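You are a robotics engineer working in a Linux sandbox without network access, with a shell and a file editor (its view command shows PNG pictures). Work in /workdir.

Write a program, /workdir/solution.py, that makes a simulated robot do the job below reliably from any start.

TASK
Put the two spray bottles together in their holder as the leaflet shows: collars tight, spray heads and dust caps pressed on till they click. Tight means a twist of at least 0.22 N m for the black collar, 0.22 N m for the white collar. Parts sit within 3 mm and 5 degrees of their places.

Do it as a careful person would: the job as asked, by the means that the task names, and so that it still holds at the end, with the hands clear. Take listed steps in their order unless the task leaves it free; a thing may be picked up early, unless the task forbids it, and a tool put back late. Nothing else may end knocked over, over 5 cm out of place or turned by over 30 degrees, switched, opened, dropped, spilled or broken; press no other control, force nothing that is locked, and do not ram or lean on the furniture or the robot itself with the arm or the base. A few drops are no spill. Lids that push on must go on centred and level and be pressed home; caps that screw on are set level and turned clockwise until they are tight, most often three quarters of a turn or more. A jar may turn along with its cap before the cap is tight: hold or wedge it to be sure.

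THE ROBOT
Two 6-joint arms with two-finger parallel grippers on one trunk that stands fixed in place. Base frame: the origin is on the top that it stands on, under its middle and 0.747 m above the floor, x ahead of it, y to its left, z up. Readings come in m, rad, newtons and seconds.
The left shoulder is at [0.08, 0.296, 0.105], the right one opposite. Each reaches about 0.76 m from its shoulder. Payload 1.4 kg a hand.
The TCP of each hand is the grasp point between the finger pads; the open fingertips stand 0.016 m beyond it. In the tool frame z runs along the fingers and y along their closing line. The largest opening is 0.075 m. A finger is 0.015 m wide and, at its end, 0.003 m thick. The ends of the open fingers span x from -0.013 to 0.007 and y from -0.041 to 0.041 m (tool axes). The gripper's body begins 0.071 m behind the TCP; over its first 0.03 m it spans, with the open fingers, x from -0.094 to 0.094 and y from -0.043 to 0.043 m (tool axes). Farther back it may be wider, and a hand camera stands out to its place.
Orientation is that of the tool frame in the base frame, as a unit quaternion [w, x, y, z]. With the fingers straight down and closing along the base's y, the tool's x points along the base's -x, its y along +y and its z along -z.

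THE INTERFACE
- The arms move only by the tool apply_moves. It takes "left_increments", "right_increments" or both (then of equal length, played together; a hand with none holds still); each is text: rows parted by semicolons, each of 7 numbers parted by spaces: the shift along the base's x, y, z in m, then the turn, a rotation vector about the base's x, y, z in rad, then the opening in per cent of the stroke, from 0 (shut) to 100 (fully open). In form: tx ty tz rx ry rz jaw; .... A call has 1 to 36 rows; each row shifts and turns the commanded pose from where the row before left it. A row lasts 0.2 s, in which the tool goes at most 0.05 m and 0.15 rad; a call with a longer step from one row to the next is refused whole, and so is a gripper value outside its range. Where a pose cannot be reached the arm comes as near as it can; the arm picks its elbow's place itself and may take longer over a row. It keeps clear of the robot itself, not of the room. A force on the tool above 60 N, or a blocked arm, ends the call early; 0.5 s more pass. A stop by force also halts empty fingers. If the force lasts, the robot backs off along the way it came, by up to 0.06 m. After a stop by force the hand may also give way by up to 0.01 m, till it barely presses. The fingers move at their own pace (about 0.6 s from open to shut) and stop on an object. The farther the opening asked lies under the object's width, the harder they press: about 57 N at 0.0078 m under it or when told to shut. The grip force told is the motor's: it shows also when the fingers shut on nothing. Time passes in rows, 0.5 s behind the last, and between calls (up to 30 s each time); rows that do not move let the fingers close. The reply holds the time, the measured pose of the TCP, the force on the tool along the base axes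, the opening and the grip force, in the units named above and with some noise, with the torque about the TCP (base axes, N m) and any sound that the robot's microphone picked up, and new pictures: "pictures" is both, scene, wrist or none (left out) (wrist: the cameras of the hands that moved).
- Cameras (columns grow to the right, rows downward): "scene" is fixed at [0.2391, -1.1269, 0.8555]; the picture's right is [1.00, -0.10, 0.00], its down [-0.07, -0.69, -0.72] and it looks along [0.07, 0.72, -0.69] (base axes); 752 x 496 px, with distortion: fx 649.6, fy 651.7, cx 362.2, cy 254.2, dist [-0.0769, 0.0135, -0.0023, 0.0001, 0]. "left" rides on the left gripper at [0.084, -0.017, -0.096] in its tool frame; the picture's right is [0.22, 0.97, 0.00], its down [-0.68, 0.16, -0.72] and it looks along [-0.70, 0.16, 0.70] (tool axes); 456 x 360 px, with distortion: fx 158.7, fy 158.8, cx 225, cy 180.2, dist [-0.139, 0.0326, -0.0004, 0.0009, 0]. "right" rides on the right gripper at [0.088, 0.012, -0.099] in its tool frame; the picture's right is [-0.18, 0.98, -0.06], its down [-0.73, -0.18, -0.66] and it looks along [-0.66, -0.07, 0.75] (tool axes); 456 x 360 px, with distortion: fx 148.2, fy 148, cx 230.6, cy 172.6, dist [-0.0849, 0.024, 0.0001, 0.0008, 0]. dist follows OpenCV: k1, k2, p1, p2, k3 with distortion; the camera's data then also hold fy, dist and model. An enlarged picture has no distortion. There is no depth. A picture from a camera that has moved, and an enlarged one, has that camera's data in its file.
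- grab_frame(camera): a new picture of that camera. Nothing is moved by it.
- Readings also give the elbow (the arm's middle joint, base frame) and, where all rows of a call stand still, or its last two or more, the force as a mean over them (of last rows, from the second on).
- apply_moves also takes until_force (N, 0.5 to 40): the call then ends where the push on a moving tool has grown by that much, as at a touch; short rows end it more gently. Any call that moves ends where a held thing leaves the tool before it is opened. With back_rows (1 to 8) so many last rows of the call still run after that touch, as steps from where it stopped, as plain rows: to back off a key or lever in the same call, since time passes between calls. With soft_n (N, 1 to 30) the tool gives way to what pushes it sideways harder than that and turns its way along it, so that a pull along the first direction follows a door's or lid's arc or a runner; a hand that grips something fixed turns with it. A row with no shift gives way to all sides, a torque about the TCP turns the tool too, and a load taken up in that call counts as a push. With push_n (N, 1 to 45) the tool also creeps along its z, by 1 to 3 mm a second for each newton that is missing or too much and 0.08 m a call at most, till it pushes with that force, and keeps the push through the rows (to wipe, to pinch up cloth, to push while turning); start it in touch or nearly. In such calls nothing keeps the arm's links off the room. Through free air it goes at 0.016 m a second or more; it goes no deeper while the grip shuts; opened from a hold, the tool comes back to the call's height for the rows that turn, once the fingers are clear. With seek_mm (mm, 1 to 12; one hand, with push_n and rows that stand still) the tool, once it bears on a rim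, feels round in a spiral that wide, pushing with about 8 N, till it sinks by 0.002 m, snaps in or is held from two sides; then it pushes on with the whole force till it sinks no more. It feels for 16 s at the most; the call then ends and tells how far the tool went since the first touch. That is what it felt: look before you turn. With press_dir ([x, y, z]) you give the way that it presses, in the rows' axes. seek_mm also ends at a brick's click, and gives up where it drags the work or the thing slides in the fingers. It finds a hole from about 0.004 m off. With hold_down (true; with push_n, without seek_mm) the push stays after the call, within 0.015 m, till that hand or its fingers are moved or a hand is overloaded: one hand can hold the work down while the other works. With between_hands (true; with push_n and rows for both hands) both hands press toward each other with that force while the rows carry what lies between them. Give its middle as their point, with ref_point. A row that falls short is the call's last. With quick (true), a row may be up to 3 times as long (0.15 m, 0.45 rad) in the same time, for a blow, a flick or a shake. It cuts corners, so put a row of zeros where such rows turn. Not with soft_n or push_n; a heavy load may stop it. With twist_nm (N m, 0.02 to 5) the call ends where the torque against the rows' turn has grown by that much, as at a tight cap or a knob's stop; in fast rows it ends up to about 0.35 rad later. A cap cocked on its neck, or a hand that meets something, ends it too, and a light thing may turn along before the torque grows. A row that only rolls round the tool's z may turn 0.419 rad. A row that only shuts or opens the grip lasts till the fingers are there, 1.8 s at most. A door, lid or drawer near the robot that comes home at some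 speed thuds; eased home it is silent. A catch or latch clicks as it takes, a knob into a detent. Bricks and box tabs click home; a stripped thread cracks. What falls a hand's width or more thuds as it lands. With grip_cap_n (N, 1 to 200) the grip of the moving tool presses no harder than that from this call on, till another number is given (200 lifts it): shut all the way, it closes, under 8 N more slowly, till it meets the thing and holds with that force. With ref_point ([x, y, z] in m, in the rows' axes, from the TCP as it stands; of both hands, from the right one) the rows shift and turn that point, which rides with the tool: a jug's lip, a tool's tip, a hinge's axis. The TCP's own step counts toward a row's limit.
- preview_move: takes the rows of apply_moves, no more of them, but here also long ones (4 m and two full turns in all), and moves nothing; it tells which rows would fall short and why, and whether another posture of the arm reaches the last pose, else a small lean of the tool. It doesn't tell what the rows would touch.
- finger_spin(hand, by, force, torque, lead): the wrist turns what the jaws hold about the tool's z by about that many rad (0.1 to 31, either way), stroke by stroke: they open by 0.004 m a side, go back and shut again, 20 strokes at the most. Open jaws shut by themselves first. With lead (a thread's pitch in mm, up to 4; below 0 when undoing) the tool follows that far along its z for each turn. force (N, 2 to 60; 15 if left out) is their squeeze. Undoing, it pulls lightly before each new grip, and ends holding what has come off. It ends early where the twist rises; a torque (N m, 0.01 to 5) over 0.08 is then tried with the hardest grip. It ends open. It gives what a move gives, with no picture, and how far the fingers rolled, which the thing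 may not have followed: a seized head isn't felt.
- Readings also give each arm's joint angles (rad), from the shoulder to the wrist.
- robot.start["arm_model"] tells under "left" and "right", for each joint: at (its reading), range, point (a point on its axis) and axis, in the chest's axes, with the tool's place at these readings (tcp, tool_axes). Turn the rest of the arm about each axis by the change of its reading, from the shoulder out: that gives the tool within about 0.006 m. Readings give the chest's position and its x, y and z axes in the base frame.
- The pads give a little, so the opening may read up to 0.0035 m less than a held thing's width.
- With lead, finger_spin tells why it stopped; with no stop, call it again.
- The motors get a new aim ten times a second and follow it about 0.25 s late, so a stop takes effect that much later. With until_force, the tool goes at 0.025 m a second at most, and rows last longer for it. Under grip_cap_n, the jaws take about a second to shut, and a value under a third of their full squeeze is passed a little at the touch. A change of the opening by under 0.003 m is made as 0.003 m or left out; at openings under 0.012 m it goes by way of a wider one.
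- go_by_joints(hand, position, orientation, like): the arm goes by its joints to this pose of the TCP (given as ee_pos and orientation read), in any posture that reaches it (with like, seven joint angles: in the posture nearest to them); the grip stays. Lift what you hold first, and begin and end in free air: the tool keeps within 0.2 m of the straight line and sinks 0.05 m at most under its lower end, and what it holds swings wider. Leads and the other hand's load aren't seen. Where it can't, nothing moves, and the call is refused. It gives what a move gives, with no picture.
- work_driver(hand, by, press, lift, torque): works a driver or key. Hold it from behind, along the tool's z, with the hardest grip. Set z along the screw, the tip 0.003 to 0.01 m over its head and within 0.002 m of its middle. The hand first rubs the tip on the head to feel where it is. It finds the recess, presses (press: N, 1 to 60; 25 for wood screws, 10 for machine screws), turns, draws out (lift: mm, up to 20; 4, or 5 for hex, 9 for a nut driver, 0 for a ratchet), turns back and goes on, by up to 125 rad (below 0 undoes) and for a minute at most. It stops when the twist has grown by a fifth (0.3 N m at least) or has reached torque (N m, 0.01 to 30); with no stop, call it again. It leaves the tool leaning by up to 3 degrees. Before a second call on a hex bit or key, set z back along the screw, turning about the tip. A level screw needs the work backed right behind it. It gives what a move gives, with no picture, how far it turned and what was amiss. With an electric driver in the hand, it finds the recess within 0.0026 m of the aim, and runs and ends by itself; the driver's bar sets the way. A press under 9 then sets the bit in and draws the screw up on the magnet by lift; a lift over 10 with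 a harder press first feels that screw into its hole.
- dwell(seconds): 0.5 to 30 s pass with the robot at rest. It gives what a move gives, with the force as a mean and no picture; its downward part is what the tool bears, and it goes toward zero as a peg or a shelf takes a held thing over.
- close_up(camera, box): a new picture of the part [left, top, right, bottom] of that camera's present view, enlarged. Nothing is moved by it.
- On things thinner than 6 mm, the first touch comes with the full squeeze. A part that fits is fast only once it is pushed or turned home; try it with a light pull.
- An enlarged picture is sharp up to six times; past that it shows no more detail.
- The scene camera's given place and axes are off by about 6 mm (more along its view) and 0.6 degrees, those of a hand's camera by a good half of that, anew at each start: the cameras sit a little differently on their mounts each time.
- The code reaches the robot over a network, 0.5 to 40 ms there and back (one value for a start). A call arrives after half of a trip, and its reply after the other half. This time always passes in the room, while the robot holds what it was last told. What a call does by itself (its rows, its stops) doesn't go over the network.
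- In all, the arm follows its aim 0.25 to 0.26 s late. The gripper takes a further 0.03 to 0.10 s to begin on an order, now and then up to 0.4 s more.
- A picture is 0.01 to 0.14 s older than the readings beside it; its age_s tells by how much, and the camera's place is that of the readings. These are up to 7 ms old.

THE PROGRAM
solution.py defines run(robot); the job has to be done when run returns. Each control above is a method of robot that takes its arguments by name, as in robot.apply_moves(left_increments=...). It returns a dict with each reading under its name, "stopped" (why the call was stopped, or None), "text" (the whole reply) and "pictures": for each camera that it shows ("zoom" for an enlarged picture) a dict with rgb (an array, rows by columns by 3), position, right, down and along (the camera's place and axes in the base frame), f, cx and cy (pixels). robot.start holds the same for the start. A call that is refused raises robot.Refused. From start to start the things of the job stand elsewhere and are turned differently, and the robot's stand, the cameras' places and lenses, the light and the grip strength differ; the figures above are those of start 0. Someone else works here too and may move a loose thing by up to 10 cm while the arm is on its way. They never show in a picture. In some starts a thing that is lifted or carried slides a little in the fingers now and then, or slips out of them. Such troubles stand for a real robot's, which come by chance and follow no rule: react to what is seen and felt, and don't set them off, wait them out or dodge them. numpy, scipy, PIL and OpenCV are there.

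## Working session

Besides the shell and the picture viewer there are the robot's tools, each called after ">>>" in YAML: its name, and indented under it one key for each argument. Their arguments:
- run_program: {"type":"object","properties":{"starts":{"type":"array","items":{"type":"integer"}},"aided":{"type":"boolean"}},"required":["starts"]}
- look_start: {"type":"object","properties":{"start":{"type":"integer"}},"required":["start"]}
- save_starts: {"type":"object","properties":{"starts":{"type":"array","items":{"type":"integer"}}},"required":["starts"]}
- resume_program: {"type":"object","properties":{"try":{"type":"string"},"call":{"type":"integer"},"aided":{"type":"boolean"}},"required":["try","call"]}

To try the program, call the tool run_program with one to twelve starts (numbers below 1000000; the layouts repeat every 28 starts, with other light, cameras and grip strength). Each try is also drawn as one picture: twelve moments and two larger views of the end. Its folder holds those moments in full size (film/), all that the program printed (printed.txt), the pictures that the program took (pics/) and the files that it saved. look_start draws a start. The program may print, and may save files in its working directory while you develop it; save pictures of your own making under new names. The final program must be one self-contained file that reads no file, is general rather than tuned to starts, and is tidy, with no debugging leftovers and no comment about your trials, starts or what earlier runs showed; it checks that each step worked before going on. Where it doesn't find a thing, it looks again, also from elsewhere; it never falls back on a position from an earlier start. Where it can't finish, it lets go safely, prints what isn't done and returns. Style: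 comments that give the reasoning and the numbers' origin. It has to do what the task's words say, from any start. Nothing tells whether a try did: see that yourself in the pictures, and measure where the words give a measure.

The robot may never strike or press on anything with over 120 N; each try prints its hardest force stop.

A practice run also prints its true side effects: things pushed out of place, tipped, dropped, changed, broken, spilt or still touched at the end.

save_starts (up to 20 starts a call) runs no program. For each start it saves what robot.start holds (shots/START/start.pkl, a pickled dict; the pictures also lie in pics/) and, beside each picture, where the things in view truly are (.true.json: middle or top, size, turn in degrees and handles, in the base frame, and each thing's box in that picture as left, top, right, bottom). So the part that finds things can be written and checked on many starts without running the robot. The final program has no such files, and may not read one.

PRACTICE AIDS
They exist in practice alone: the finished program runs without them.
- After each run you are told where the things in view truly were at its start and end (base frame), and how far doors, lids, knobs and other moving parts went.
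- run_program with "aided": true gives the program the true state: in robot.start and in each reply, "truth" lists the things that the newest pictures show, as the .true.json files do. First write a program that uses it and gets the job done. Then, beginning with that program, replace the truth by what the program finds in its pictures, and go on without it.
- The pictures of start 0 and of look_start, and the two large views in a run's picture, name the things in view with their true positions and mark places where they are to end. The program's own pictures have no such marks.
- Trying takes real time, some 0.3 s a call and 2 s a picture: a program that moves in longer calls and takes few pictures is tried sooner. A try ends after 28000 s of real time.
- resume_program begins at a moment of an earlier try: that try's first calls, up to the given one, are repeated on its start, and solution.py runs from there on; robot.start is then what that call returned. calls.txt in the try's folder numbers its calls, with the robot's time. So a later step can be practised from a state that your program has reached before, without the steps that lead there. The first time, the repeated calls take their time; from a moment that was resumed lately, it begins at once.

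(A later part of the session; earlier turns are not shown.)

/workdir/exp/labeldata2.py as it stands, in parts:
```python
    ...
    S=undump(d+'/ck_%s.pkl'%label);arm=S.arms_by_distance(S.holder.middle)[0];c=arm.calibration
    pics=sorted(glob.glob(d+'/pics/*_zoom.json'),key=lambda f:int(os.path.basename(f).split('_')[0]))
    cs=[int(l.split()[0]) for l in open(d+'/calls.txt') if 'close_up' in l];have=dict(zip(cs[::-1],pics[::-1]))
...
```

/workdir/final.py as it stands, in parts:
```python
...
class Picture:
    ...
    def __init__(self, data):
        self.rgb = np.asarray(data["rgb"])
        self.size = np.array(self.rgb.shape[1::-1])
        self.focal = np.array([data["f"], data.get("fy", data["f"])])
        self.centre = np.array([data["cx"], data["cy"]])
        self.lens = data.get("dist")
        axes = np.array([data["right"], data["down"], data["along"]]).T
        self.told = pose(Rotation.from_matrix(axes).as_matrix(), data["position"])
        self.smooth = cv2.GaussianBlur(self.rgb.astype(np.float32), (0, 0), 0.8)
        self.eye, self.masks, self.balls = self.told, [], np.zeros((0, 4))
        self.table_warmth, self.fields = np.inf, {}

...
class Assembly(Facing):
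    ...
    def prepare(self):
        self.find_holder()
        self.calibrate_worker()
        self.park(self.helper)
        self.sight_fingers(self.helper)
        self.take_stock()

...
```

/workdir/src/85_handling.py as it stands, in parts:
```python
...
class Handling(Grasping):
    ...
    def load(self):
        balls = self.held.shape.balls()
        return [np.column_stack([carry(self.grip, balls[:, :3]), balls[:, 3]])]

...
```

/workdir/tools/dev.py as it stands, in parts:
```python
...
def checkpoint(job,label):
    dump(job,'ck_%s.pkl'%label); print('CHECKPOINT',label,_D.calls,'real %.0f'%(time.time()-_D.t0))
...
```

>>> run_program:
  starts: [181978,459210,631962,348650,368495,219333,52471,684150]
  aided: false

```text
start 181978: the program ran to its end; ended at 1195 s after 971 calls; force stops 0; side effects: none; picture: runs/052_start181978/film.png
truly, at the start (base frame, m): amber glass bottle middle [0.233, 0.111, 0.043], turned 111.0 degrees; black spray pump middle [0.47, 0.433, 0.058], turned 174.0 degrees; blue glass bottle middle [0.416, 0.148, 0.043], turned -49.0 degrees; white spray pump middle [0.451, 0.378, 0.058], turned 123.0 degrees; black collar middle [0.578, 0.632, 0.008], turned 76.0 degrees; black spray head middle [0.633, 0.503, 0.005], turned 116.0 degrees; grey dust cap middle [0.481, 0.224, 0.01], turned -82.0 degrees; white collar middle [0.21, 0.216, 0.008], turned -20.0 degrees; white spray head middle [0.396, 0.482, 0.005], turned -134.0 degrees; clear dust cap middle [0.574, 0.371, 0.01], turned 98.0 degrees; leaflet middle [0.226, 0.564, 0.132], turned 53.0 degrees; pump rack middle [0.461, 0.405, 0.042], turned 70.0 degrees
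truly, at the end (base frame, m): amber glass bottle middle [0.347, 0.241, 0.051], turned 50.0 degrees; black spray pump middle [0.347, 0.241, 0.068], turned -107.0 degrees; blue glass bottle middle [0.39, 0.291, 0.051], turned 49.0 degrees; white spray pump middle [0.389, 0.291, 0.068], turned 40.0 degrees; black collar middle [0.347, 0.241, 0.097], turned 8.0 degrees; grey dust cap middle [0.347, 0.241, 0.119], turned 145.0 degrees; white collar middle [0.39, 0.291, 0.097], turned 139.0 degrees; white spray head middle [0.389, 0.291, 0.122], turned -22.0 degrees; clear dust cap middle [0.39, 0.291, 0.119], turned -83.0 degrees; pump rack middle [0.461, 0.405, 0.042], turned 70.0 degrees
black collar: turned with 0.45 N m
white collar: turned with 0.39 N m
Both spray bottles are together.

start 459210: the program ran to its end; ended at 2493 s after 2643 calls; force stops 0; side effects: none; picture: runs/052_start459210/film.png
truly, at the start (base frame, m): amber glass bottle middle [0.38, -0.198, 0.039], turned 140.0 degrees; black spray pump middle [0.42, -0.384, 0.055], turned -83.0 degrees; blue glass bottle middle [0.154, -0.165, 0.039], turned 38.0 degrees; white spray pump middle [0.442, -0.438, 0.055], turned 127.0 degrees; black collar middle [0.55, -0.558, 0.004], turned -119.0 degrees; black spray head middle [0.101, -0.406, 0.001], turned -122.0 degrees; grey dust cap middle [0.261, -0.48, 0.006], turned -120.0 degrees; white collar middle [0.39, -0.316, 0.004], turned -16.0 degrees; white spray head middle [0.187, -0.407, 0.001], turned 135.0 degrees; clear dust cap middle [0.299, -0.26, 0.006], turned 88.0 degrees; pump rack middle [0.431, -0.411, 0.038], turned -68.0 degrees; leaflet middle [0.505, -0.094, 0.127], turned -62.0 degrees
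truly, at the end (base frame, m): amber glass bottle middle [0.225, -0.286, 0.047], turned -56.0 degrees; blue glass bottle middle [0.262, -0.342, 0.047], turned -56.0 degrees; white spray pump middle [0.263, -0.342, 0.064], turned 105.0 degrees; black collar middle [0.225, -0.286, 0.094], turned 91.0 degrees; grey dust cap middle [0.225, -0.286, 0.115], turned -16.0 degrees; white collar middle [0.262, -0.342, 0.094], turned -98.0 degrees; white spray head middle [0.263, -0.342, 0.12], turned -155.0 degrees; clear dust cap middle [0.262, -0.342, 0.115], turned 108.0 degrees; pump rack middle [0.431, -0.411, 0.038], turned -68.0 degrees
black collar: turned with 0.46 N m
white collar: turned with 0.38 N m
black head: not found: black head
black head: not found: black head
black head: not found: black head
black head: not found: black head
black head: not found: black head
grey cap: the fingers have not got the grey cap
clear cap: the clear cap is not where it was
Both spray bottles are together.

start 631962: the program ran to its end; ended at 1207 s after 1055 calls; force stops 0; side effects: none; picture: runs/052_start631962/film.png
truly, at the start (base frame, m): amber glass bottle middle [0.191, -0.049, 0.04], turned -170.0 degrees; black spray pump middle [0.436, -0.347, 0.055], turned -150.0 degrees; blue glass bottle middle [0.287, -0.106, 0.04], turned 71.0 degrees; white spray pump middle [0.412, -0.295, 0.055], turned 140.0 degrees; black collar middle [0.364, -0.354, 0.006], turned 54.0 degrees; grey dust cap middle [0.279, -0.336, 0.008], turned -130.0 degrees; white collar middle [0.36, -0.163, 0.006], turned -153.0 degrees; white spray head middle [0.312, -0.429, 0.003], turned 158.0 degrees; clear dust cap middle [0.226, -0.357, 0.008], turned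 -32.0 degrees; pump rack middle [0.424, -0.321, 0.039], turned -65.0 degrees; leaflet middle [0.517, -0.102, 0.126], turned -47.0 degrees
truly, at the end (base frame, m): amber glass bottle middle [0.205, -0.215, 0.048], turned -46.0 degrees; blue glass bottle middle [0.25, -0.262, 0.048], turned -49.0 degrees; white spray pump middle [0.249, -0.263, 0.064], turned -145.0 degrees; black collar middle [0.205, -0.215, 0.093], turned 166.0 degrees; grey dust cap middle [0.205, -0.215, 0.114], turned -45.0 degrees; white collar middle [0.25, -0.262, 0.093], turned 90.0 degrees; white spray head middle [0.249, -0.263, 0.117], turned 101.0 degrees; clear dust cap middle [0.25, -0.262, 0.114], turned 66.0 degrees; pump rack middle [0.423, -0.321, 0.039], turned -65.0 degrees; leaflet middle [0.517, -0.102, 0.126], turned -47.0 degrees
black collar: turned with 0.34 N m
white collar: turned with 0.37 N m
Both spray bottles are together.

start 348650: the program ran to its end; ended at 1239 s after 1059 calls; force stops 0; side effects: none; picture: runs/052_start348650/film.png
truly, at the start (base frame, m): amber glass bottle middle [0.194, -0.41, 0.035], turned -24.0 degrees; black spray pump middle [0.553, -0.348, 0.05], turned 120.0 degrees; blue glass bottle middle [0.495, -0.298, 0.035], turned -126.0 degrees; white spray pump middle [0.566, -0.403, 0.05], turned -129.0 degrees; black collar middle [0.334, -0.156, 0.001], turned 178.0 degrees; black spray head middle [0.6, -0.54, -0.002], turned 163.0 degrees; grey dust cap middle [0.449, -0.496, 0.003], turned -143.0 degrees; white collar middle [0.287, -0.136, 0.001], turned -47.0 degrees; white spray head middle [0.29, -0.41, -0.002], turned 112.0 degrees; clear dust cap middle [0.363, -0.231, 0.003], turned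 -21.0 degrees; leaflet middle [0.558, -0.068, 0.134], turned -30.0 degrees; pump rack middle [0.56, -0.376, 0.034], turned -76.0 degrees
truly, at the end (base frame, m): amber glass bottle middle [0.316, -0.312, 0.042], turned -37.0 degrees; blue glass bottle middle [0.366, -0.349, 0.042], turned -39.0 degrees; white spray pump middle [0.366, -0.348, 0.059], turned -123.0 degrees; black collar middle [0.316, -0.312, 0.087], turned -149.0 degrees; grey dust cap middle [0.316, -0.312, 0.108], turned -113.0 degrees; white collar middle [0.366, -0.349, 0.087], turned 86.0 degrees; white spray head middle [0.366, -0.348, 0.111], turned -59.0 degrees; clear dust cap middle [0.366, -0.349, 0.108], turned -11.0 degrees; pump rack middle [0.559, -0.376, 0.034], turned -76.0 degrees; leaflet middle [0.558, -0.068, 0.134], turned -30.0 degrees
black collar: turned with 0.38 N m
white collar: there is no clear way for the left arm
white collar: turned with 0.34 N m
Both spray bottles are together.

start 368495: the program ran to its end; ended at 1159 s after 915 calls; force stops 0; side effects: none; picture: runs/052_start368495/film.png
truly, at the start (base frame, m): amber glass bottle middle [0.272, -0.115, 0.038], turned -51.0 degrees; black spray pump middle [0.396, -0.473, 0.054], turned -89.0 degrees; blue glass bottle middle [0.156, -0.239, 0.038], turned -53.0 degrees; white spray pump middle [0.395, -0.413, 0.054], turned -163.0 degrees; black collar middle [0.171, -0.497, 0.002], turned -68.0 degrees; black spray head middle [0.377, -0.296, -0.001], turned 147.0 degrees; grey dust cap middle [0.321, -0.283, 0.005], turned 57.0 degrees; white collar middle [0.069, -0.152, 0.002], turned -103.0 degrees; white spray head middle [0.362, -0.577, -0.001], turned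 -169.0 degrees; clear dust cap middle [0.39, -0.702, 0.005], turned 134.0 degrees; pump rack middle [0.396, -0.443, 0.037], turned -89.0 degrees
truly, at the end (base frame, m): amber glass bottle middle [0.221, -0.305, 0.046], turned -53.0 degrees; blue glass bottle middle [0.262, -0.359, 0.046], turned -54.0 degrees; white spray pump middle [0.261, -0.358, 0.064], turned 50.0 degrees; black collar middle [0.221, -0.305, 0.093], turned 42.0 degrees; grey dust cap middle [0.221, -0.305, 0.115], turned -155.0 degrees; white collar middle [0.262, -0.359, 0.093], turned -159.0 degrees; white spray head middle [0.261, -0.358, 0.119], turned -117.0 degrees; clear dust cap middle [0.262, -0.359, 0.115], turned -118.0 degrees; pump rack middle [0.395, -0.443, 0.037], turned -89.0 degrees; leaflet middle [0.56, -0.2, 0.119], turned -58.0 degrees
black collar: turned with 0.45 N m
white collar: turned with 0.36 N m
Both spray bottles are together.

start 219333: the program ran to its end; ended at 1408 s after 1227 calls; force stops 0; side effects: none; picture: runs/052_start219333/film.png
truly, at the start (base frame, m): amber glass bottle middle [0.331, -0.447, 0.04], turned 64.0 degrees; black spray pump middle [0.55, -0.354, 0.055], turned -153.0 degrees; blue glass bottle middle [0.194, -0.189, 0.04], turned 112.0 degrees; white spray pump middle [0.558, -0.41, 0.055], turned 155.0 degrees; black collar middle [0.111, -0.126, 0.006], turned -171.0 degrees; black spray head middle [0.444, -0.501, 0.003], turned 172.0 degrees; grey dust cap middle [0.62, -0.488, 0.008], turned -128.0 degrees; white collar middle [0.332, -0.214, 0.006], turned -136.0 degrees; white spray head middle [0.374, -0.245, 0.003], turned 43.0 degrees; clear dust cap middle [0.235, -0.374,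 0.008], turned 48.0 degrees; leaflet middle [0.517, -0.043, 0.136], turned -33.0 degrees; pump rack middle [0.554, -0.382, 0.039], turned -82.0 degrees
truly, at the end (base frame, m): amber glass bottle middle [0.331, -0.321, 0.048], turned -37.0 degrees; blue glass bottle middle [0.381, -0.36, 0.048], turned -37.0 degrees; white spray pump middle [0.38, -0.36, 0.064], turned -89.0 degrees; black collar middle [0.331, -0.321, 0.092], turned -103.0 degrees; grey dust cap middle [0.331, -0.321, 0.113], turned -62.0 degrees; white collar middle [0.381, -0.36, 0.092], turned -11.0 degrees; white spray head middle [0.38, -0.36, 0.117], turned 179.0 degrees; clear dust cap middle [0.381, -0.36, 0.113], turned 29.0 degrees; pump rack middle [0.554, -0.383, 0.039], turned -83.0 degrees; leaflet middle [0.517, -0.043, 0.136], turned -33.0 degrees
black collar: turned with 0.37 N m
white collar: turned with 0.39 N m
grey cap: the grey cap is not where it was
Both spray bottles are together.

start 52471: the program ran to its end; ended at 1185 s after 1000 calls; force stops 0; side effects: none; picture: runs/052_start52471/film.png
truly, at the start (base frame, m): amber glass bottle middle [0.256, -0.247, 0.04], turned 143.0 degrees; black spray pump middle [0.471, -0.343, 0.055], turned -162.0 degrees; blue glass bottle middle [0.308, -0.194, 0.04], turned -41.0 degrees; white spray pump middle [0.523, -0.369, 0.055], turned 0.0 degrees; black collar middle [0.417, -0.489, 0.005], turned 162.0 degrees; black spray head middle [0.44, -0.523, 0.002], turned 120.0 degrees; grey dust cap middle [0.477, -0.491, 0.007], turned -53.0 degrees; white collar middle [0.223, -0.128, 0.005], turned 103.0 degrees; white spray head middle [0.258, -0.397, 0.002], turned -23.0 degrees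; clear dust cap middle [0.38, -0.296, 0.007], turned -51.0 degrees; leaflet middle [0.472, -0.03, 0.13], turned -34.0 degrees; pump rack middle [0.497, -0.356, 0.039], turned -26.0 degrees
truly, at the end (base frame, m): amber glass bottle middle [0.299, -0.32, 0.048], turned -41.0 degrees; blue glass bottle middle [0.349, -0.363, 0.048], turned -40.0 degrees; white spray pump middle [0.349, -0.363, 0.064], turned 15.0 degrees; black collar middle [0.299, -0.32, 0.093], turned 83.0 degrees; grey dust cap middle [0.299, -0.32, 0.114], turned 85.0 degrees; white collar middle [0.349, -0.363, 0.093], turned 139.0 degrees; white spray head middle [0.349, -0.363, 0.118], turned 95.0 degrees; clear dust cap middle [0.349, -0.363, 0.114], turned -64.0 degrees; pump rack middle [0.497, -0.356, 0.039], turned -26.0 degrees; leaflet middle [0.472, -0.03, 0.13], turned -34.0 degrees
black collar: turned with 0.48 N m
white collar: turned with 0.39 N m
Both spray bottles are together.

start 684150: the program ran to its end; ended at 1316 s after 1093 calls; force stops 0; side effects: none; picture: runs/052_start684150/film.png
truly, at the start (base frame, m): amber glass bottle middle [0.49, -0.216, 0.039], turned 5.0 degrees; black spray pump middle [0.481, -0.431, 0.054], turned -16.0 degrees; blue glass bottle middle [0.254, -0.14, 0.039], turned 160.0 degrees; white spray pump middle [0.525, -0.467, 0.054], turned 79.0 degrees; black collar middle [0.147, -0.079, 0.004], turned -50.0 degrees; grey dust cap middle [0.493, -0.336, 0.007], turned -38.0 degrees; white collar middle [0.646, -0.259, 0.004], turned 151.0 degrees; white spray head middle [0.685, -0.546, 0.001], turned 64.0 degrees; clear dust cap middle [0.353, -0.441, 0.007], turned -127.0 degrees; leaflet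 middle [0.406, 0.006, 0.134], turned -28.0 degrees; pump rack middle [0.503, -0.449, 0.038], turned -40.0 degrees
truly, at the end (base frame, m): amber glass bottle middle [0.312, -0.283, 0.047], turned -29.0 degrees; blue glass bottle middle [0.367, -0.317, 0.047], turned -33.0 degrees; white spray pump middle [0.368, -0.317, 0.064], turned 166.0 degrees; black collar middle [0.312, -0.283, 0.093], turned 172.0 degrees; grey dust cap middle [0.312, -0.283, 0.114], turned 135.0 degrees; white collar middle [0.367, -0.317, 0.093], turned -29.0 degrees; white spray head middle [0.368, -0.317, 0.118], turned -37.0 degrees; clear dust cap middle [0.367, -0.317, 0.114], turned -4.0 degrees; pump rack middle [0.503, -0.449, 0.038], turned -40.0 degrees; leaflet middle [0.406, 0.006, 0.134], turned -28.0 degrees
black collar: turned with 0.35 N m
white collar: turned with 0.37 N m
Both spray bottles are together.
```

```bash
cd /workdir && d=runs/052_start459210; ls $d/pics/*.png | wc -l; ls $d/pics/*.png | xargs -n1 basename | sort -n | awk -F_ '{print $1, $2}' | grep -v zoom | awk '{printf "%s%s ", $1, substr($2,1,1)}'; echo; ls $d/pics/*.png | xargs -n1 basename | sort -n | tail -90 | tr '\n' ' ' | sed 's/_zoom.png//g'; cat src/82_search.py
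```

```text
1656
000l 000r 000s 008s 015r 020s 027r 030s 041r 043r 055r 072r 095r 106r 124r 135r 144r 159r 177r 194r 205r 222r 245r 263r 275r 297r 303r 314r 332r 353r 364r 930r 945r 953r 969r 984r 998r 1011r 1023r 1041r 1054r 1064r 1077r 1090r 1093r 1109r 1129r 1137r 1140r 1152r 1168r 1189r 1202r 1217r 1226r 1240r 1247r 1258r 1274r 1282r 1289r 1302r 1311r 1326r 1342r 1352r 1377r 1399r 1414r 1429r 1444r 1457r 1470r 1487r 1496r 1507r 1523r 1537r 1552r 1564r 1579r 1591r 1606r 1611r 1620r 1642r 1661r 1676r 1693r 1708r 1724r 1735r 1748r 1760r 1764r 1772r 1787r 1802r 1819r 1836r 1845r 1858r 1872r 1892r 1906r 1915r 1932r 1939r 1954r 1965r 1980r 1994r 2000r 2018r 2034r 2042r 2050r 2060r 2074r 2086r 2103r 2125r 2145r 2161r 2175r 2191r 2199r 2214r 2226r 2242r 2257r 2556r 
2266 2267 2268 2269 2270 2271 2273 2276 2281 2289 2292 2312 2314 2318 2324 2327 2328 2329 2346 2362 2364 2369 2377 2380 2381 2382 2399 2414 2416 2418 2423 2428 2429 2434 2435 2437 2439 2441 2444 2451 2454 2475 2477 2481 2487 2490 2491 2492 2509 2514 2543 2545 2547 2549 2550 2552 2556_right.png 2557 2558 2559 2560 2561 2563 2565 2567 2570 2578 2581 2582 2583 2604 2606 2618 2623 2652 2654 2658 2663 2670 2672 2675 2683 2689 2691 2693 2697 2704 2710 2711 2712 # ---------------------------------------------------------------------------------------------
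# The search for the loose parts.
# ---------------------------------------------------------------------------------------------

# What goes together, and in which order, by the leaflet.
KITS = [("amber bottle", "black pump", "black collar", "black head", "grey cap", "amber label"),
        ("blue bottle", "white pump", "white collar", "white head", "clear cap", "blue label")]
SOCKET = np.array([32.7, 0, 8]) * MM    # its floor, from the holder's middle on the table
RACK_HOLE = 29 * MM                     # from the rack's middle
USUAL_FACES = {"bottle": ["up"], "pump": [], "collar": ["up"], "head": ["up"], "cap": ["side"]}
ALL_FACES = {"bottle": ["up", "side"], "pump": ["side"], "collar": ["up", "down", "side", "step"],
             "head": ["up", "down", "side"], "cap": ["side", "up", "down"]}
LEAST_SCORE = {"bottle": 0.38, "pump": 0.4, "collar": 0.43, "head": 0.5, "cap": 0.4, "rack": 0.55}


def is_small(part):
    return part.kind in ("collar", "head", "cap")


class Kit(dict):
    """The five parts of one spray bottle and the label that is on it, by kind."""

    socket = None    # where the bottle's bottom belongs
    turned = 0.0     # how far the collar has been screwed on (rad)

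    def lies_under(self, place):
        return place is not None and norm((place[:3, 3] - self.socket)[:2]) < 0.015


class Search(Survey):
    def take_stock(self):
        self.kits = [Kit({name.split()[1]: self.add(name) for name in names}) for names in KITS]
        self.rack, self.mistakes, self.on_table = self.add("rack"), [], []
        self.parts = [part for kit in self.kits for part in kit.values() if part.kind != "label"]
        self.missing = [self.rack] + self.parts
        # The blue label is on the right as one faces the leaflet; that decides if no picture shows the labels.
        end = blue_end(self.holder_pictures) or np.sign(carry(inverse(self.holder.pose), self.leaflet.middle)[1])
        for kit, side in zip(self.kits, (-end, end)):
            kit.socket = carry(self.holder.pose, SOCKET * [side, 1, 1] * self.scale)
        for thing in self.missing:
            thing.last_seen = self.holder.middle
        with suppress(Trouble):    # what is not found now is sought again when its turn comes
            self.search(list(self.missing), self.holder.middle, 0.25, USUAL_FACES)

    def found(self, thing, place):
        for part in self.parts:
            if part.pose is not None and part.shape.distance(carry(inverse(part.pose) @ place, thing.shape.middle)) < 0.002:
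                self.lose(part)    # two things cannot be in one place; the later sighting counts
        thing.pose = place
        self.missing.remove(thing)
        self.room.widen(thing.middle, 0.06)
        self.on_table.append(thing.middle)
        trace("found", thing.name, thing.middle * 1e3, place[:3, 2], tru(thing.name))

    def lose(self, thing):
        """Strike a thing off the map, with the pumps in it if it is the rack."""
        lost = [part for part in self.room.placed() if part is thing or thing is self.rack and self.in_rack(part)]
        for part in lost:
            part.last_seen, part.pose = part.middle, None
        self.missing += lost

    def kit_of(self, part):
        return next(kit for kit in self.kits if part in kit.values())

    def in_rack(self, part):
        return part.kind == "pump" and self.rack.pose is not None and norm(part.middle - self.rack.middle) < 0.045

    def coloured_like(self, picture, kind, place, blockers):
        """Which of the two parts of that kind has the colour seen at that place on the table; None if neither."""
        number = kit_number(kind, tone(picture, self.shapes["turret" if kind == "pump" else kind], place, blockers))
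        return None if number is None else self.kits[number][kind]

    def readings(self, picture, spot, size, parts, faces, blockers):
        """As which of the parts, or their fellows in the other kit, a spot can be read: (merit, part, fit) for each way."""
        for shape, kind in {part.shape: part.kind for part in parts}.items():
            for face in faces.get(kind, ()):
                reach = 0.012 + 0.3 * size + 0.2 * (shape.top - shape.bottom)
                fit = fit_resting(picture, shape, resting_poses(shape, spot, face), blockers, reach, 0.003, 2)
                if fit and fit.score > LEAST_SCORE[kind] and fit.share > 0.75 and abs(fit.x[2]) < 0.008:
                    if self.room.gaps(carry(fit.pose, [shape.middle]), self.room.arms + self.parts)[0] < 0.005:
                        continue    # a mere corner of something, which has the outline of a lying cap
                    part = self.coloured_like(picture, kind, fit.pose, blockers)
                    if part and sum(p is part and norm(at - fit.pose[:3, 3]) < 0.015 for p, at in self.mistakes) < 2:
                        # A small outline may suit a piece of a larger thing, so length counts as well.
                        yield (fit.score - 0.25) * (len(fit.support) * shape.spacing) ** 0.4, part, fit

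    def identify(self, picture, spot, size, faces, doubted):
        """If the close-up of a spot shows one of the missing parts, and suits no other part better, note it."""
        blockers = self.room.blockers(picture, doubted)
        trace_blob(self, picture, spot, size, blockers)
        found = list(self.readings(picture, spot, size, self.missing, faces, blockers))
        if any(part in self.missing for _, part, _ in found):
            kinds = {part.kind for part in self.missing}
            found += self.readings(picture, spot, size, [part for part in self.kits[0].values() if part.kind not in kinds], faces, blockers)
            _, part, fit = max(found, key=lambda reading: reading[0])
            trace("is " + part.name, fit)
            if part in self.missing:
                self.found(part, fit.pose)

    def spot_rack(self, arm, picture):
        shape = self.rack.shape
        for spot in wooden_spots(picture, 0.05, self.room.blockers(picture, grow=0.004), self.holder.middle, 0.55):
            close = arm.look(around(spot, 0.065))
            blockers = self.room.blockers(picture)
            fit = close and fit_resting(close, shape, upright(spot * [1, 1, 0], np.arange(18) * math.pi / 18), blockers, 0.05, 0.003)
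            if fit and fit.score > LEAST_SCORE["rack"] and fit.share > 0.55:
                ratio = tone(close, shape, fit.pose, blockers)
                if ratio is not None and ratio[0] - ratio[2] > 0.25:
                    return self.found(self.rack, fit.pose)

    def spot_pumps(self, arm):
        shape = self.shapes["pump"]
        for end in (-1, 1):
            hole = carry(self.rack.pose, [end * RACK_HOLE * self.scale, 0, self.rack.shape.top])
            if all(norm(thing.pose[:3, 3] - hole) > 0.02 for thing in self.room.placed()):
                close = arm.look(around(hole, 0.03))
                fit = close and fit_resting(close, shape, [upright(hole)], self.room.blockers(close), 0.006)
                trace("pump", fit)
                if fit and fit.score > LEAST_SCORE["pump"] and len(fit.support) > 100:
                    ratio = tone(close, self.shapes["turret"], fit.pose, [], on_table=False)
                    pump = ratio is not None and self.kits[int(ratio.mean() > -0.8)]["pump"]
                    if pump in self.missing:
                        self.found(pump, fit.pose)

    def examine(self, arm, faces, centre, doubted):
        """Look for the missing things from where the arm's camera is, also at the places of the doubted ones."""
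        picture = arm.glance()
        if self.rack in self.missing:
            self.spot_rack(arm, picture)
        if self.rack.pose is not None and any(part.kind == "pump" for part in self.missing):
            self.spot_pumps(arm)
        spots = blobs(picture, self.room.blockers(picture, doubted, 0.002), self.holder.middle, 0.65)
        trace_spots(picture, spots, self.room.blockers(picture, grow=0.002))
        for spot, size in sorted(spots, key=lambda blob: norm(blob[0] - centre) - 5 * blob[1]):
            covered = not picture.sees(carry(inverse(picture.eye), [spot]), self.room.blockers(picture, doubted))[0]
            if not covered and any(faces.get(part.kind) for part in self.missing):
                self.identify(arm.look(around(spot, 0.025 + 0.35 * size)), spot, size, faces, doubted)
        return picture

    def search(self, wanted, centre, spread, faces):
        """Look over the table, from the centre outward and again from elsewhere, until the wanted things are found."""
        arm, room = self.worker, self.room
        span = np.arange(-0.75, 0.76, 0.025)
        cells = np.array([[x, y, 0.01] for x in span for y in span if math.hypot(x, y) < 0.75]) + arm.links.foot
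        cells = cells[(carry(inverse(self.leaflet.pose), cells)[:, 1] < 0.2) & (cells[:, 0] > -0.12)]    # the table's extent at most
        cells = cells[room.gaps(cells, room.arms) > 0.005]
        chance = 1 / (1 + (norm(cells - centre) / spread) ** 4)

        def in_sight(picture, eye):
            picture.eye, local = eye, carry(inverse(eye), cells)
            return picture.sees(local, room.blockers(picture, grow=0.004)) & (norm(local) < min(0.5, 1.6 * eye[2, 3]))

        arm.whole.masks, room.unseen = arm.masks(), TALLEST_PART
        for number in range(18):
            if not any(thing in self.missing for thing in wanted):
                break
            targets = self.random.choice(cells, 6, p=chance / chance.sum())
            q, eyes = (np.concatenate(c) for c in zip(*[[v[:12] for v in arm.viewpoints(t, 0.24, 0.42)] for t in targets]))
            arm.try_travel(q[np.argsort([-in_sight(arm.whole, eye).astype(float) @ chance for eye in eyes])])
            # What does not turn up may lie on another face, or have been taken for another part.
            doubted = [part for part in room.placed() if number >= 4 and is_small(part) and part.middle[2] < 0.03]
            picture = self.examine(arm, faces if number < 6 else ALL_FACES, centre, doubted)
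            colours = np.log(sample(picture.smooth, picture.project(carry(inverse(picture.eye), cells))) + 8)
            chance *= np.where(in_sight(picture, picture.eye), np.where(like_table(picture, colours), 0.35, 0.1), 1)
            trace("scan", number, [thing.name for thing in self.missing])
        room.unseen = 0.0
        lost = [thing.name for thing in wanted if thing in self.missing]
        if lost:
            raise Trouble("not found: " + ", ".join(lost))
```

View /workdir/runs/052_start459210/film.png

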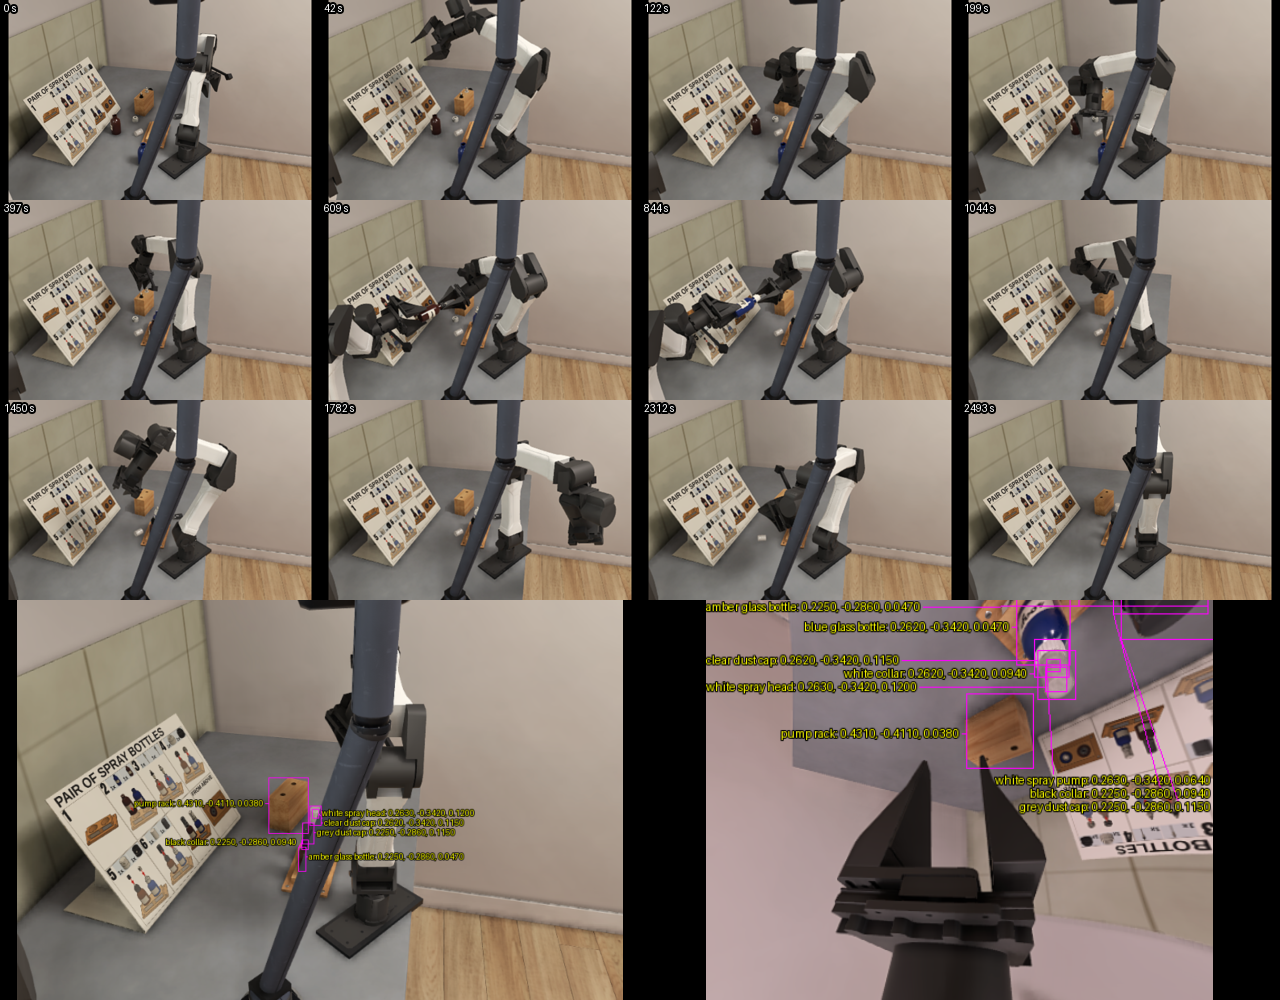

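```bash
cd /workdir && python - <<'EOF'
import cv2,numpy as np,glob
d='runs/052_start459210/pics/'
names=[2257,2271,2273,2276,2281,2289,2292,2312,2314,2318,2324,2327,2328,2329,2346,2362,2428,2429,2434,2490]
ims=[]
for n in names:
    im=cv2.imread(glob.glob(d+'%d_*.png'%n)[0]);im=cv2.resize(im,(256,210));cv2.putText(im,str(n),(4,16),0,0.55,(0,255,255),2);ims.append(im)
cv2.imwrite('pics/m.png',np.vstack([np.hstack(ims[i:i+5]) for i in range(0,20,5)]))
EOF
sed -n '/^def blobs/,/^def [a-z_]*(/p' src/75_finding.py | head -70; grep -n "^def " src/75_finding.py
```

```text
def blobs(picture, blockers, centre, reach):
    """Places that stand out from the grey table round them, with their sizes (m)."""
    points, colours, seen = top_view(picture, 0.01, blockers, centre, reach)
    seen &= norm(points - picture.eye[:3, 3]) < 2 * picture.eye[2, 3]    # flatter than 30 degrees shows too little
    if seen.sum() < 500:
        return []
    near = cv2.blur(np.dstack([colours * seen[..., None], seen]).astype(np.float32), (41, 41))
    filled = np.where(seen[..., None], colours, near[..., :3] / np.maximum(near[..., 3:], 1e-3))
    table = cv2.medianBlur(np.clip((filled - 2) * 70, 0, 255).astype(np.uint8), 45).astype(np.float32) / 70 + 2
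    grey = like_table(picture, table)
    # Shadows darken the table a little, so being lighter than it counts for more than being darker.
    unlike = np.maximum(1.5 * (filled - table), table - filled).max(2)
    unlike = cv2.GaussianBlur(unlike / (1 + unlike) * seen * grey, (0, 0), 1.2)
    found = []
    for cell in peaks(unlike, 0.012, 0.12):
        window = tuple(slice(max(n - 50, 0), n + 51) for n in cell)
        patches = ndimage.label(unlike[window] > 0.65 * unlike[cell])[0]
        patch = patches == patches[tuple(np.minimum(cell, 50))]
        spots = points[window][patch]
        size = np.ptp(spots, axis=0).max()
        border = ndimage.binary_dilation(patch, iterations=5)
        if unlike[window][patch].max() <= unlike[cell] and 0.007 < size < 0.2 and grey[window][border].mean() > 0.7:
            found.append((spots.mean(0), size))
    return found


def resting_poses(shape, spot, face, lean=0.0):
9:def like_table(picture, colours):
14:def around(centre, reach):
18:def surround(shape, place, border):
23:def open_view(picture, blockers=()):
32:def looked_up(picture, image, points):
41:def top_view(picture, height, blockers, centre, reach):
48:def peaks(response, apart, least):
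54:def wooden_spots(picture, height, blockers, centre, reach):
64:def blobs(picture, blockers, centre, reach):
90:def resting_poses(shape, spot, face, lean=0.0):
100:def tone(picture, shape, place, blockers, on_table=True):
115:def kit_number(kind, ratio):
127:def blue_end(pictures):
148:def fit_leaflet(pictures, guesses):
161:def find_leaflet(pictures, random):
```

View /workdir/pics/m.png

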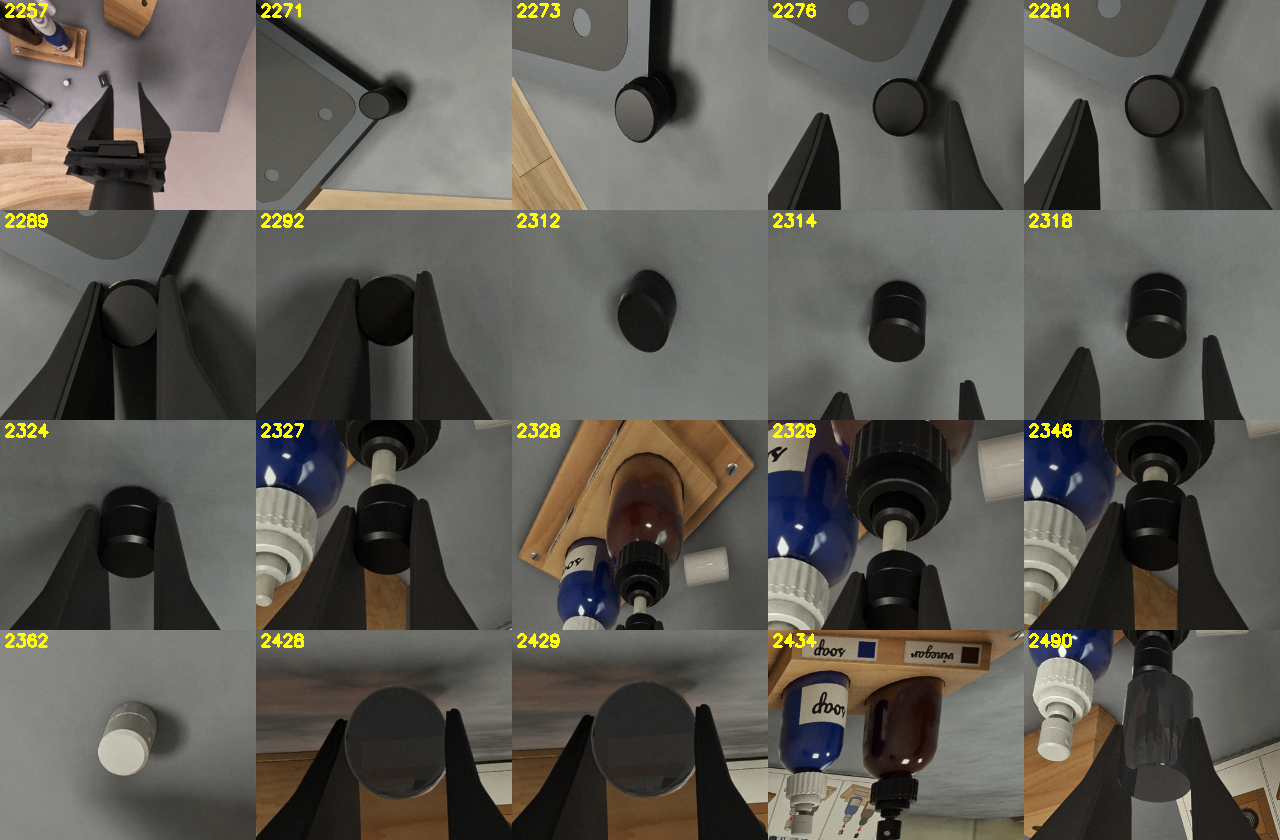

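```bash
cd /workdir && cat runs/052_start459210/pics/2271_zoom.json | head -c 600; echo; python - <<'EOF'
import cv2,numpy as np,glob,json
d='runs/052_start459210/pics/'
P=np.array([0.101,-0.406,0.001]);hits=[]
for f in glob.glob(d+'*_zoom.json'):
    n=int(f.split('/')[-1].split('_')[0]);j=json.load(open(f));j=j.get('camera',j) if isinstance(j.get('camera'),dict) else j
    if n>2272: continue
    v=P-np.array(j['position']);z=v@j['along']
    if z<0.05: continue
    im=cv2.imread(f[:-4]+'png');h,w=im.shape[:2]
    u,r=j['cx']+j['f']*(v@j['right'])/z,j['cy']+j['f']*(v@j['down'])/z
    if 0.15*w<u<0.85*w and 0.15*h<r<0.85*h: hits.append(n)
hits.sort();print(len(hits),hits)
ims=[]
for n in hits[:20]:
    im=cv2.imread(glob.glob(d+'%03d_*.png'%n)[0]);im=cv2.resize(im,(256,210));cv2.putText(im,str(n),(4,16),0,0.55,(0,255,255),2);ims.append(im)
while len(ims)%5: ims.append(ims[0]*0)
cv2.imwrite('pics/m.png',np.vstack([np.hstack(ims[i:i+5]) for i in range(0,len(ims),5)]))
EOF
sed -n 1,52p src/75_finding.py
```

```text
{"position": [0.2626, -0.4982, 0.317], "right": [0.6297, -0.7527, 0.1922], "down": [-0.7768, -0.6112, 0.1517], "along": [0.0032, -0.2448, -0.9695], "f": 947.0, "cx": 1031.9, "cy": 144.5, "age_s": 0.033}
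71 [118, 121, 153, 197, 199, 239, 240, 298, 954, 958, 964, 977, 978, 1031, 1032, 1047, 1049, 1059, 1111, 1153, 1165, 1184, 1199, 1200, 1244, 1245, 1284, 1287, 1298, 1426, 1448, 1488, 1490, 1539, 1544, 1548, 1633, 1672, 1673, 1683, 1685, 1686, 1725, 1726, 1731, 1756, 1758, 1803, 1804, 1830, 1922, 1930, 1987, 1988, 2003, 2035, 2036, 2046, 2127, 2128, 2134, 2138, 2157, 2183, 2187, 2206, 2221, 2222, 2238, 2239, 2271]
# ---------------------------------------------------------------------------------------------
# Finding things in a picture.
# ---------------------------------------------------------------------------------------------

CELL = 0.0025    # m to a cell of a top view; a hand camera resolves about this from 0.4 m
GREY = 0.34      # the table's colour channels differ by less than this in their logarithms, whatever the cast


def like_table(picture, colours):
    """Which log colours may be the table's. Pale floor boards are nearly as grey, but warmer by 0.25."""
    return (np.ptp(colours, axis=-1) < GREY) & (colours @ [1, 0, -1] < picture.table_warmth + 0.14)


def around(centre, reach):
    return centre + box_corners(*[(-reach, reach)] * 3)


def surround(shape, place, border):
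    """Points round a shape at that place, for framing a close-up."""
    return carry(place, shape.corners + border * unit(shape.corners - shape.middle))


def open_view(picture, blockers=()):
    """Per pixel, 1 where neither the robot nor one of the blockers hides the table's plane."""
    pixels = np.dstack(np.meshgrid(*[np.arange(1, n, 3) for n in picture.size])).astype(float)
    rays = picture.rays(pixels).reshape(-1, 3)
    points = rays * (picture.eye[2, 3] / np.maximum(-rays @ picture.eye[2, :3], 0.1))[:, None]
    seen = picture.sees(points, blockers).reshape(pixels.shape[:2]).astype(np.float32)
    return cv2.resize(seen, tuple(int(n) for n in picture.size))


def looked_up(picture, image, points):
    """The image's values at points in the table frame. Its last channel tells which of them count."""
    local = carry(inverse(picture.eye), points.reshape(-1, 3))
    pixels = picture.project(local)
    values = sample(image, pixels)
    counts = picture.holds(pixels) & (local[:, 2] > 0.4 * norm(local)) & (values[:, -1] > 0.99)
    return values[:, :-1].reshape(points.shape[:-1] + (-1,)), counts.reshape(points.shape[:-1])


def top_view(picture, height, blockers, centre, reach):
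    """The picture laid on the level plane at that height: its points, their log colours, and which are seen."""
    span = np.arange(-reach, reach, CELL)
    points = np.dstack([*np.meshgrid(centre[0] + span, centre[1] + span), np.full((len(span),) * 2, height)])
    return (points, *looked_up(picture, np.dstack([np.log(picture.smooth + 8), open_view(picture, blockers)]), points))


def peaks(response, apart, least):
    """Cells at which the response is the highest within so many metres, the highest first."""
    cells = np.argwhere((response == ndimage.maximum_filter(response, 2 * round(apart / CELL) + 1)) & (response > least))
    return [tuple(cell) for cell in sorted(cells, key=lambda cell: -response[tuple(cell)])]
```

View /workdir/pics/m.png

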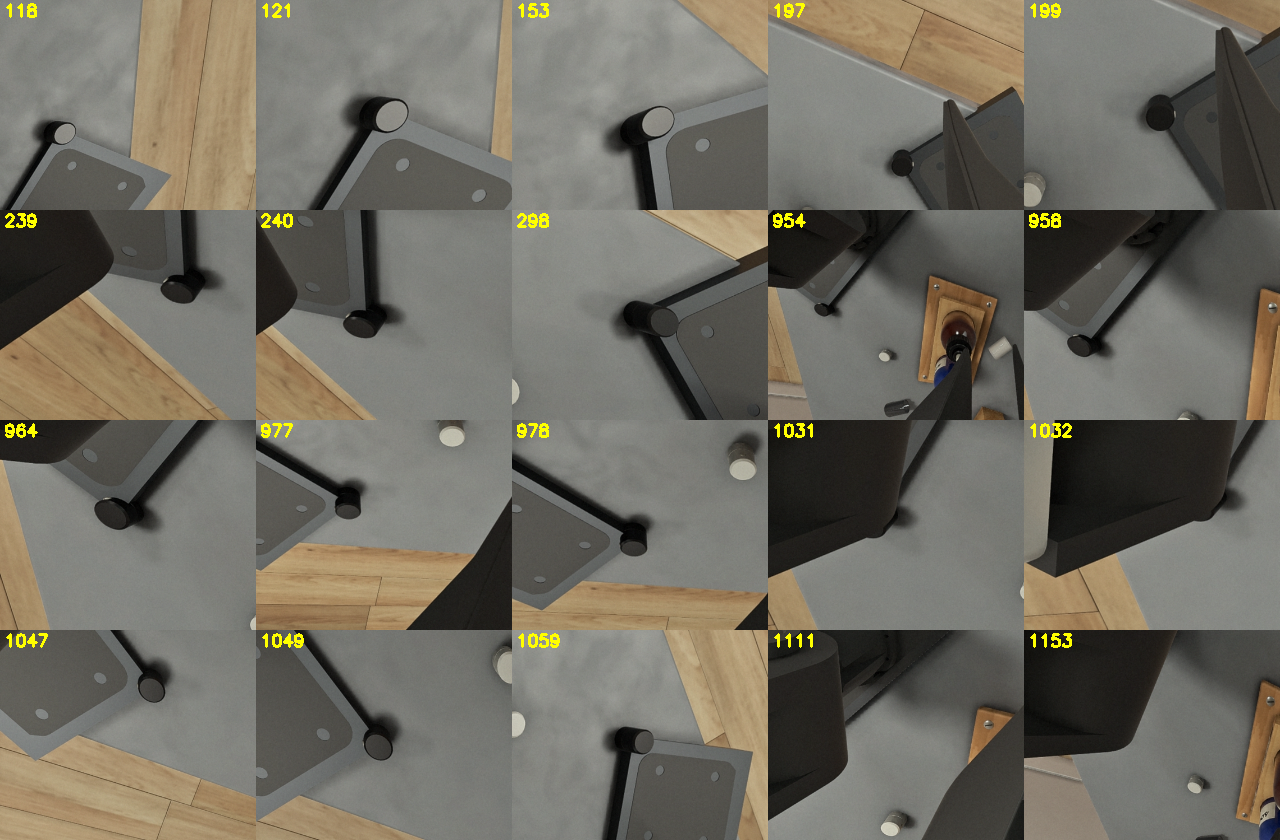

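```bash
cd /workdir && grep -n "def trace_blob" -A6 tools/dev.py; grep -n "def checkpoint" -A5 tools/dev.py; cat > exp/prep.py <<'EOF'
@guarded
def run(robot):
    S=Assembly(robot);S.prepare();S.holder_pictures=[];checkpoint(S,'prep');print([t.name for t in S.missing],S.worker.links.foot,S.worker.calibration.stand[:3,3])
EOF
python tools/build.py exp/prep.py; sed -n '/^class Blocks/,/^class [A-Z]/p' src/30_shapes.py | head -50; sed -n '/^def outside/,/^def rod/p' src/30_shapes.py
```

```text
81:def trace_blob(job,picture,spot,size,blockers):
82-    if _D.save: dump((picture,spot,size,blockers,job.scale,_D.truth),'blob%04d.pkl'%_D.calls)
83-Arm.table_warmths=[];Picture.table_warmth=np.inf
84-Arm.mishaps=np.zeros((0,6))
85-
86-class _Cap(BaseException): pass
87-def crash_text(e):
64:def checkpoint(job,label):
65-    dump(job,'ck_%s.pkl'%label); print('CHECKPOINT',label,_D.calls,'real %.0f'%(time.time()-_D.t0))
66-def trace_step(job,kit,kind):
67-    job.holder_pictures=[];job.tries[kit[kind]]-=1;checkpoint(job,'%s%d_%d'%(kind,job.kits.index(kit),_D.calls));job.tries[kit[kind]]+=1
68-def restore(robot):
69-    import base64,io,zlib
class Blocks:
    """Boxes (length, width, from z, to z, edge radius) on one axis, and circles (x, y, z, radius), in mm."""

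    def __init__(self, scale, boxes, circles, spacing):
        self.boxes, self.spacing = np.array(boxes) * MM * scale, spacing * MM
        pieces = [box_corners((-l / 2, l / 2), (-w / 2, w / 2), (low, high)) for l, w, low, high, _ in self.boxes]
        self.hulls, self.corners = [hull(p) for p in pieces], np.vstack(pieces)
        self.cores = [moved_hull(h, np.eye(4), -0.1 * MM - box[4]) for h, box in zip(self.hulls, self.boxes)]
        self.top = self.corners[:, 2].max()
        self.middle = UP * self.top / 2
        self.sharp, self.rounded = [circle(c[:3], c[3], self.spacing / 2) for c in np.array(circles) * MM * scale], []
        for corners, rounding in zip(pieces, self.boxes[:, 4]):
            outward = np.sign(corners - corners.mean(0))
            core = corners - rounding * outward
            for i, j in [(i, i + bit) for bit in (1, 2, 4) for i in range(8) if not i & bit]:
                if rounding:
                    self.rounded.append((*stretch(core[i], core[j], self.spacing), outward[i] + outward[j], rounding))
                elif outward[j, 2] > 0 or corners[i, 2] == 0:    # wood standing on wood shows no line
                    self.sharp.append(stretch(core[i], core[j], self.spacing))

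    def distance(self, points):
        return np.min([box_distance(points, *box[:4]) for box in self.boxes], 0)

    def edges(self, eye):
        found = list(self.sharp)
        for points, tangents, outward, rounding in self.rounded:
            # A rounded edge shows only where the ray grazes it.
            normals = unit(np.cross(tangents, eye - points))
            normals *= np.sign(normals @ outward)[:, None]
            grazed = (normals * outward > -1e-9).all(1)
            found.append(((points + rounding * normals)[grazed], tangents[grazed]))
        points, tangents = (np.vstack(column) for column in zip(*found))
        seen = ~hidden(points, eye, self.cores)
        return points[seen], tangents[seen]


class Fingers:
def outside(beyond):
    """Signed distance from a box, given how far a point lies beyond each of its pairs of faces."""
    return norm(np.maximum(beyond, 0)) + np.minimum(beyond.max(-1), 0)


def box_distance(points, length, width, low, high):
    return outside(np.abs(points - UP * (low + high) / 2) - [length / 2, width / 2, (high - low) / 2])


def rod_distance(points, a, b):
```

>>> run_program:
  starts: [459210]
  aided: true

```text
start 459210: the program ran to its end; ended at 164 s after 123 calls; force stops 0; side effects: none; picture: runs/053_start459210/film.png
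truly, at the start (base frame, m): amber glass bottle middle [0.38, -0.198, 0.039], turned 140.0 degrees; black spray pump middle [0.42, -0.384, 0.055], turned -83.0 degrees; blue glass bottle middle [0.154, -0.165, 0.039], turned 38.0 degrees; white spray pump middle [0.442, -0.438, 0.055], turned 127.0 degrees; black collar middle [0.55, -0.558, 0.004], turned -119.0 degrees; black spray head middle [0.101, -0.406, 0.001], turned -122.0 degrees; grey dust cap middle [0.261, -0.48, 0.006], turned -120.0 degrees; white collar middle [0.39, -0.316, 0.004], turned -16.0 degrees; white spray head middle [0.187, -0.407, 0.001], turned 135.0 degrees; clear dust cap middle [0.299, -0.26, 0.006], turned 88.0 degrees; pump rack middle [0.431, -0.411, 0.038], turned -68.0 degrees; leaflet middle [0.505, -0.094, 0.127], turned -62.0 degrees
truly, at the end (base frame, m): amber glass bottle middle [0.38, -0.198, 0.039], turned 140.0 degrees; black spray pump middle [0.42, -0.384, 0.055], turned -83.0 degrees; blue glass bottle middle [0.154, -0.165, 0.039], turned 38.0 degrees; white spray pump middle [0.442, -0.438, 0.055], turned 127.0 degrees; black collar middle [0.55, -0.558, 0.004], turned -119.0 degrees; black spray head middle [0.101, -0.406, 0.001], turned -122.0 degrees; grey dust cap middle [0.261, -0.48, 0.006], turned -120.0 degrees; white collar middle [0.39, -0.316, 0.004], turned -16.0 degrees; white spray head middle [0.187, -0.407, 0.001], turned 135.0 degrees; clear dust cap middle [0.299, -0.26, 0.006], turned 88.0 degrees; pump rack middle [0.431, -0.411, 0.038], turned -68.0 degrees; leaflet middle [0.505, -0.094, 0.127], turned -62.0 degrees
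```

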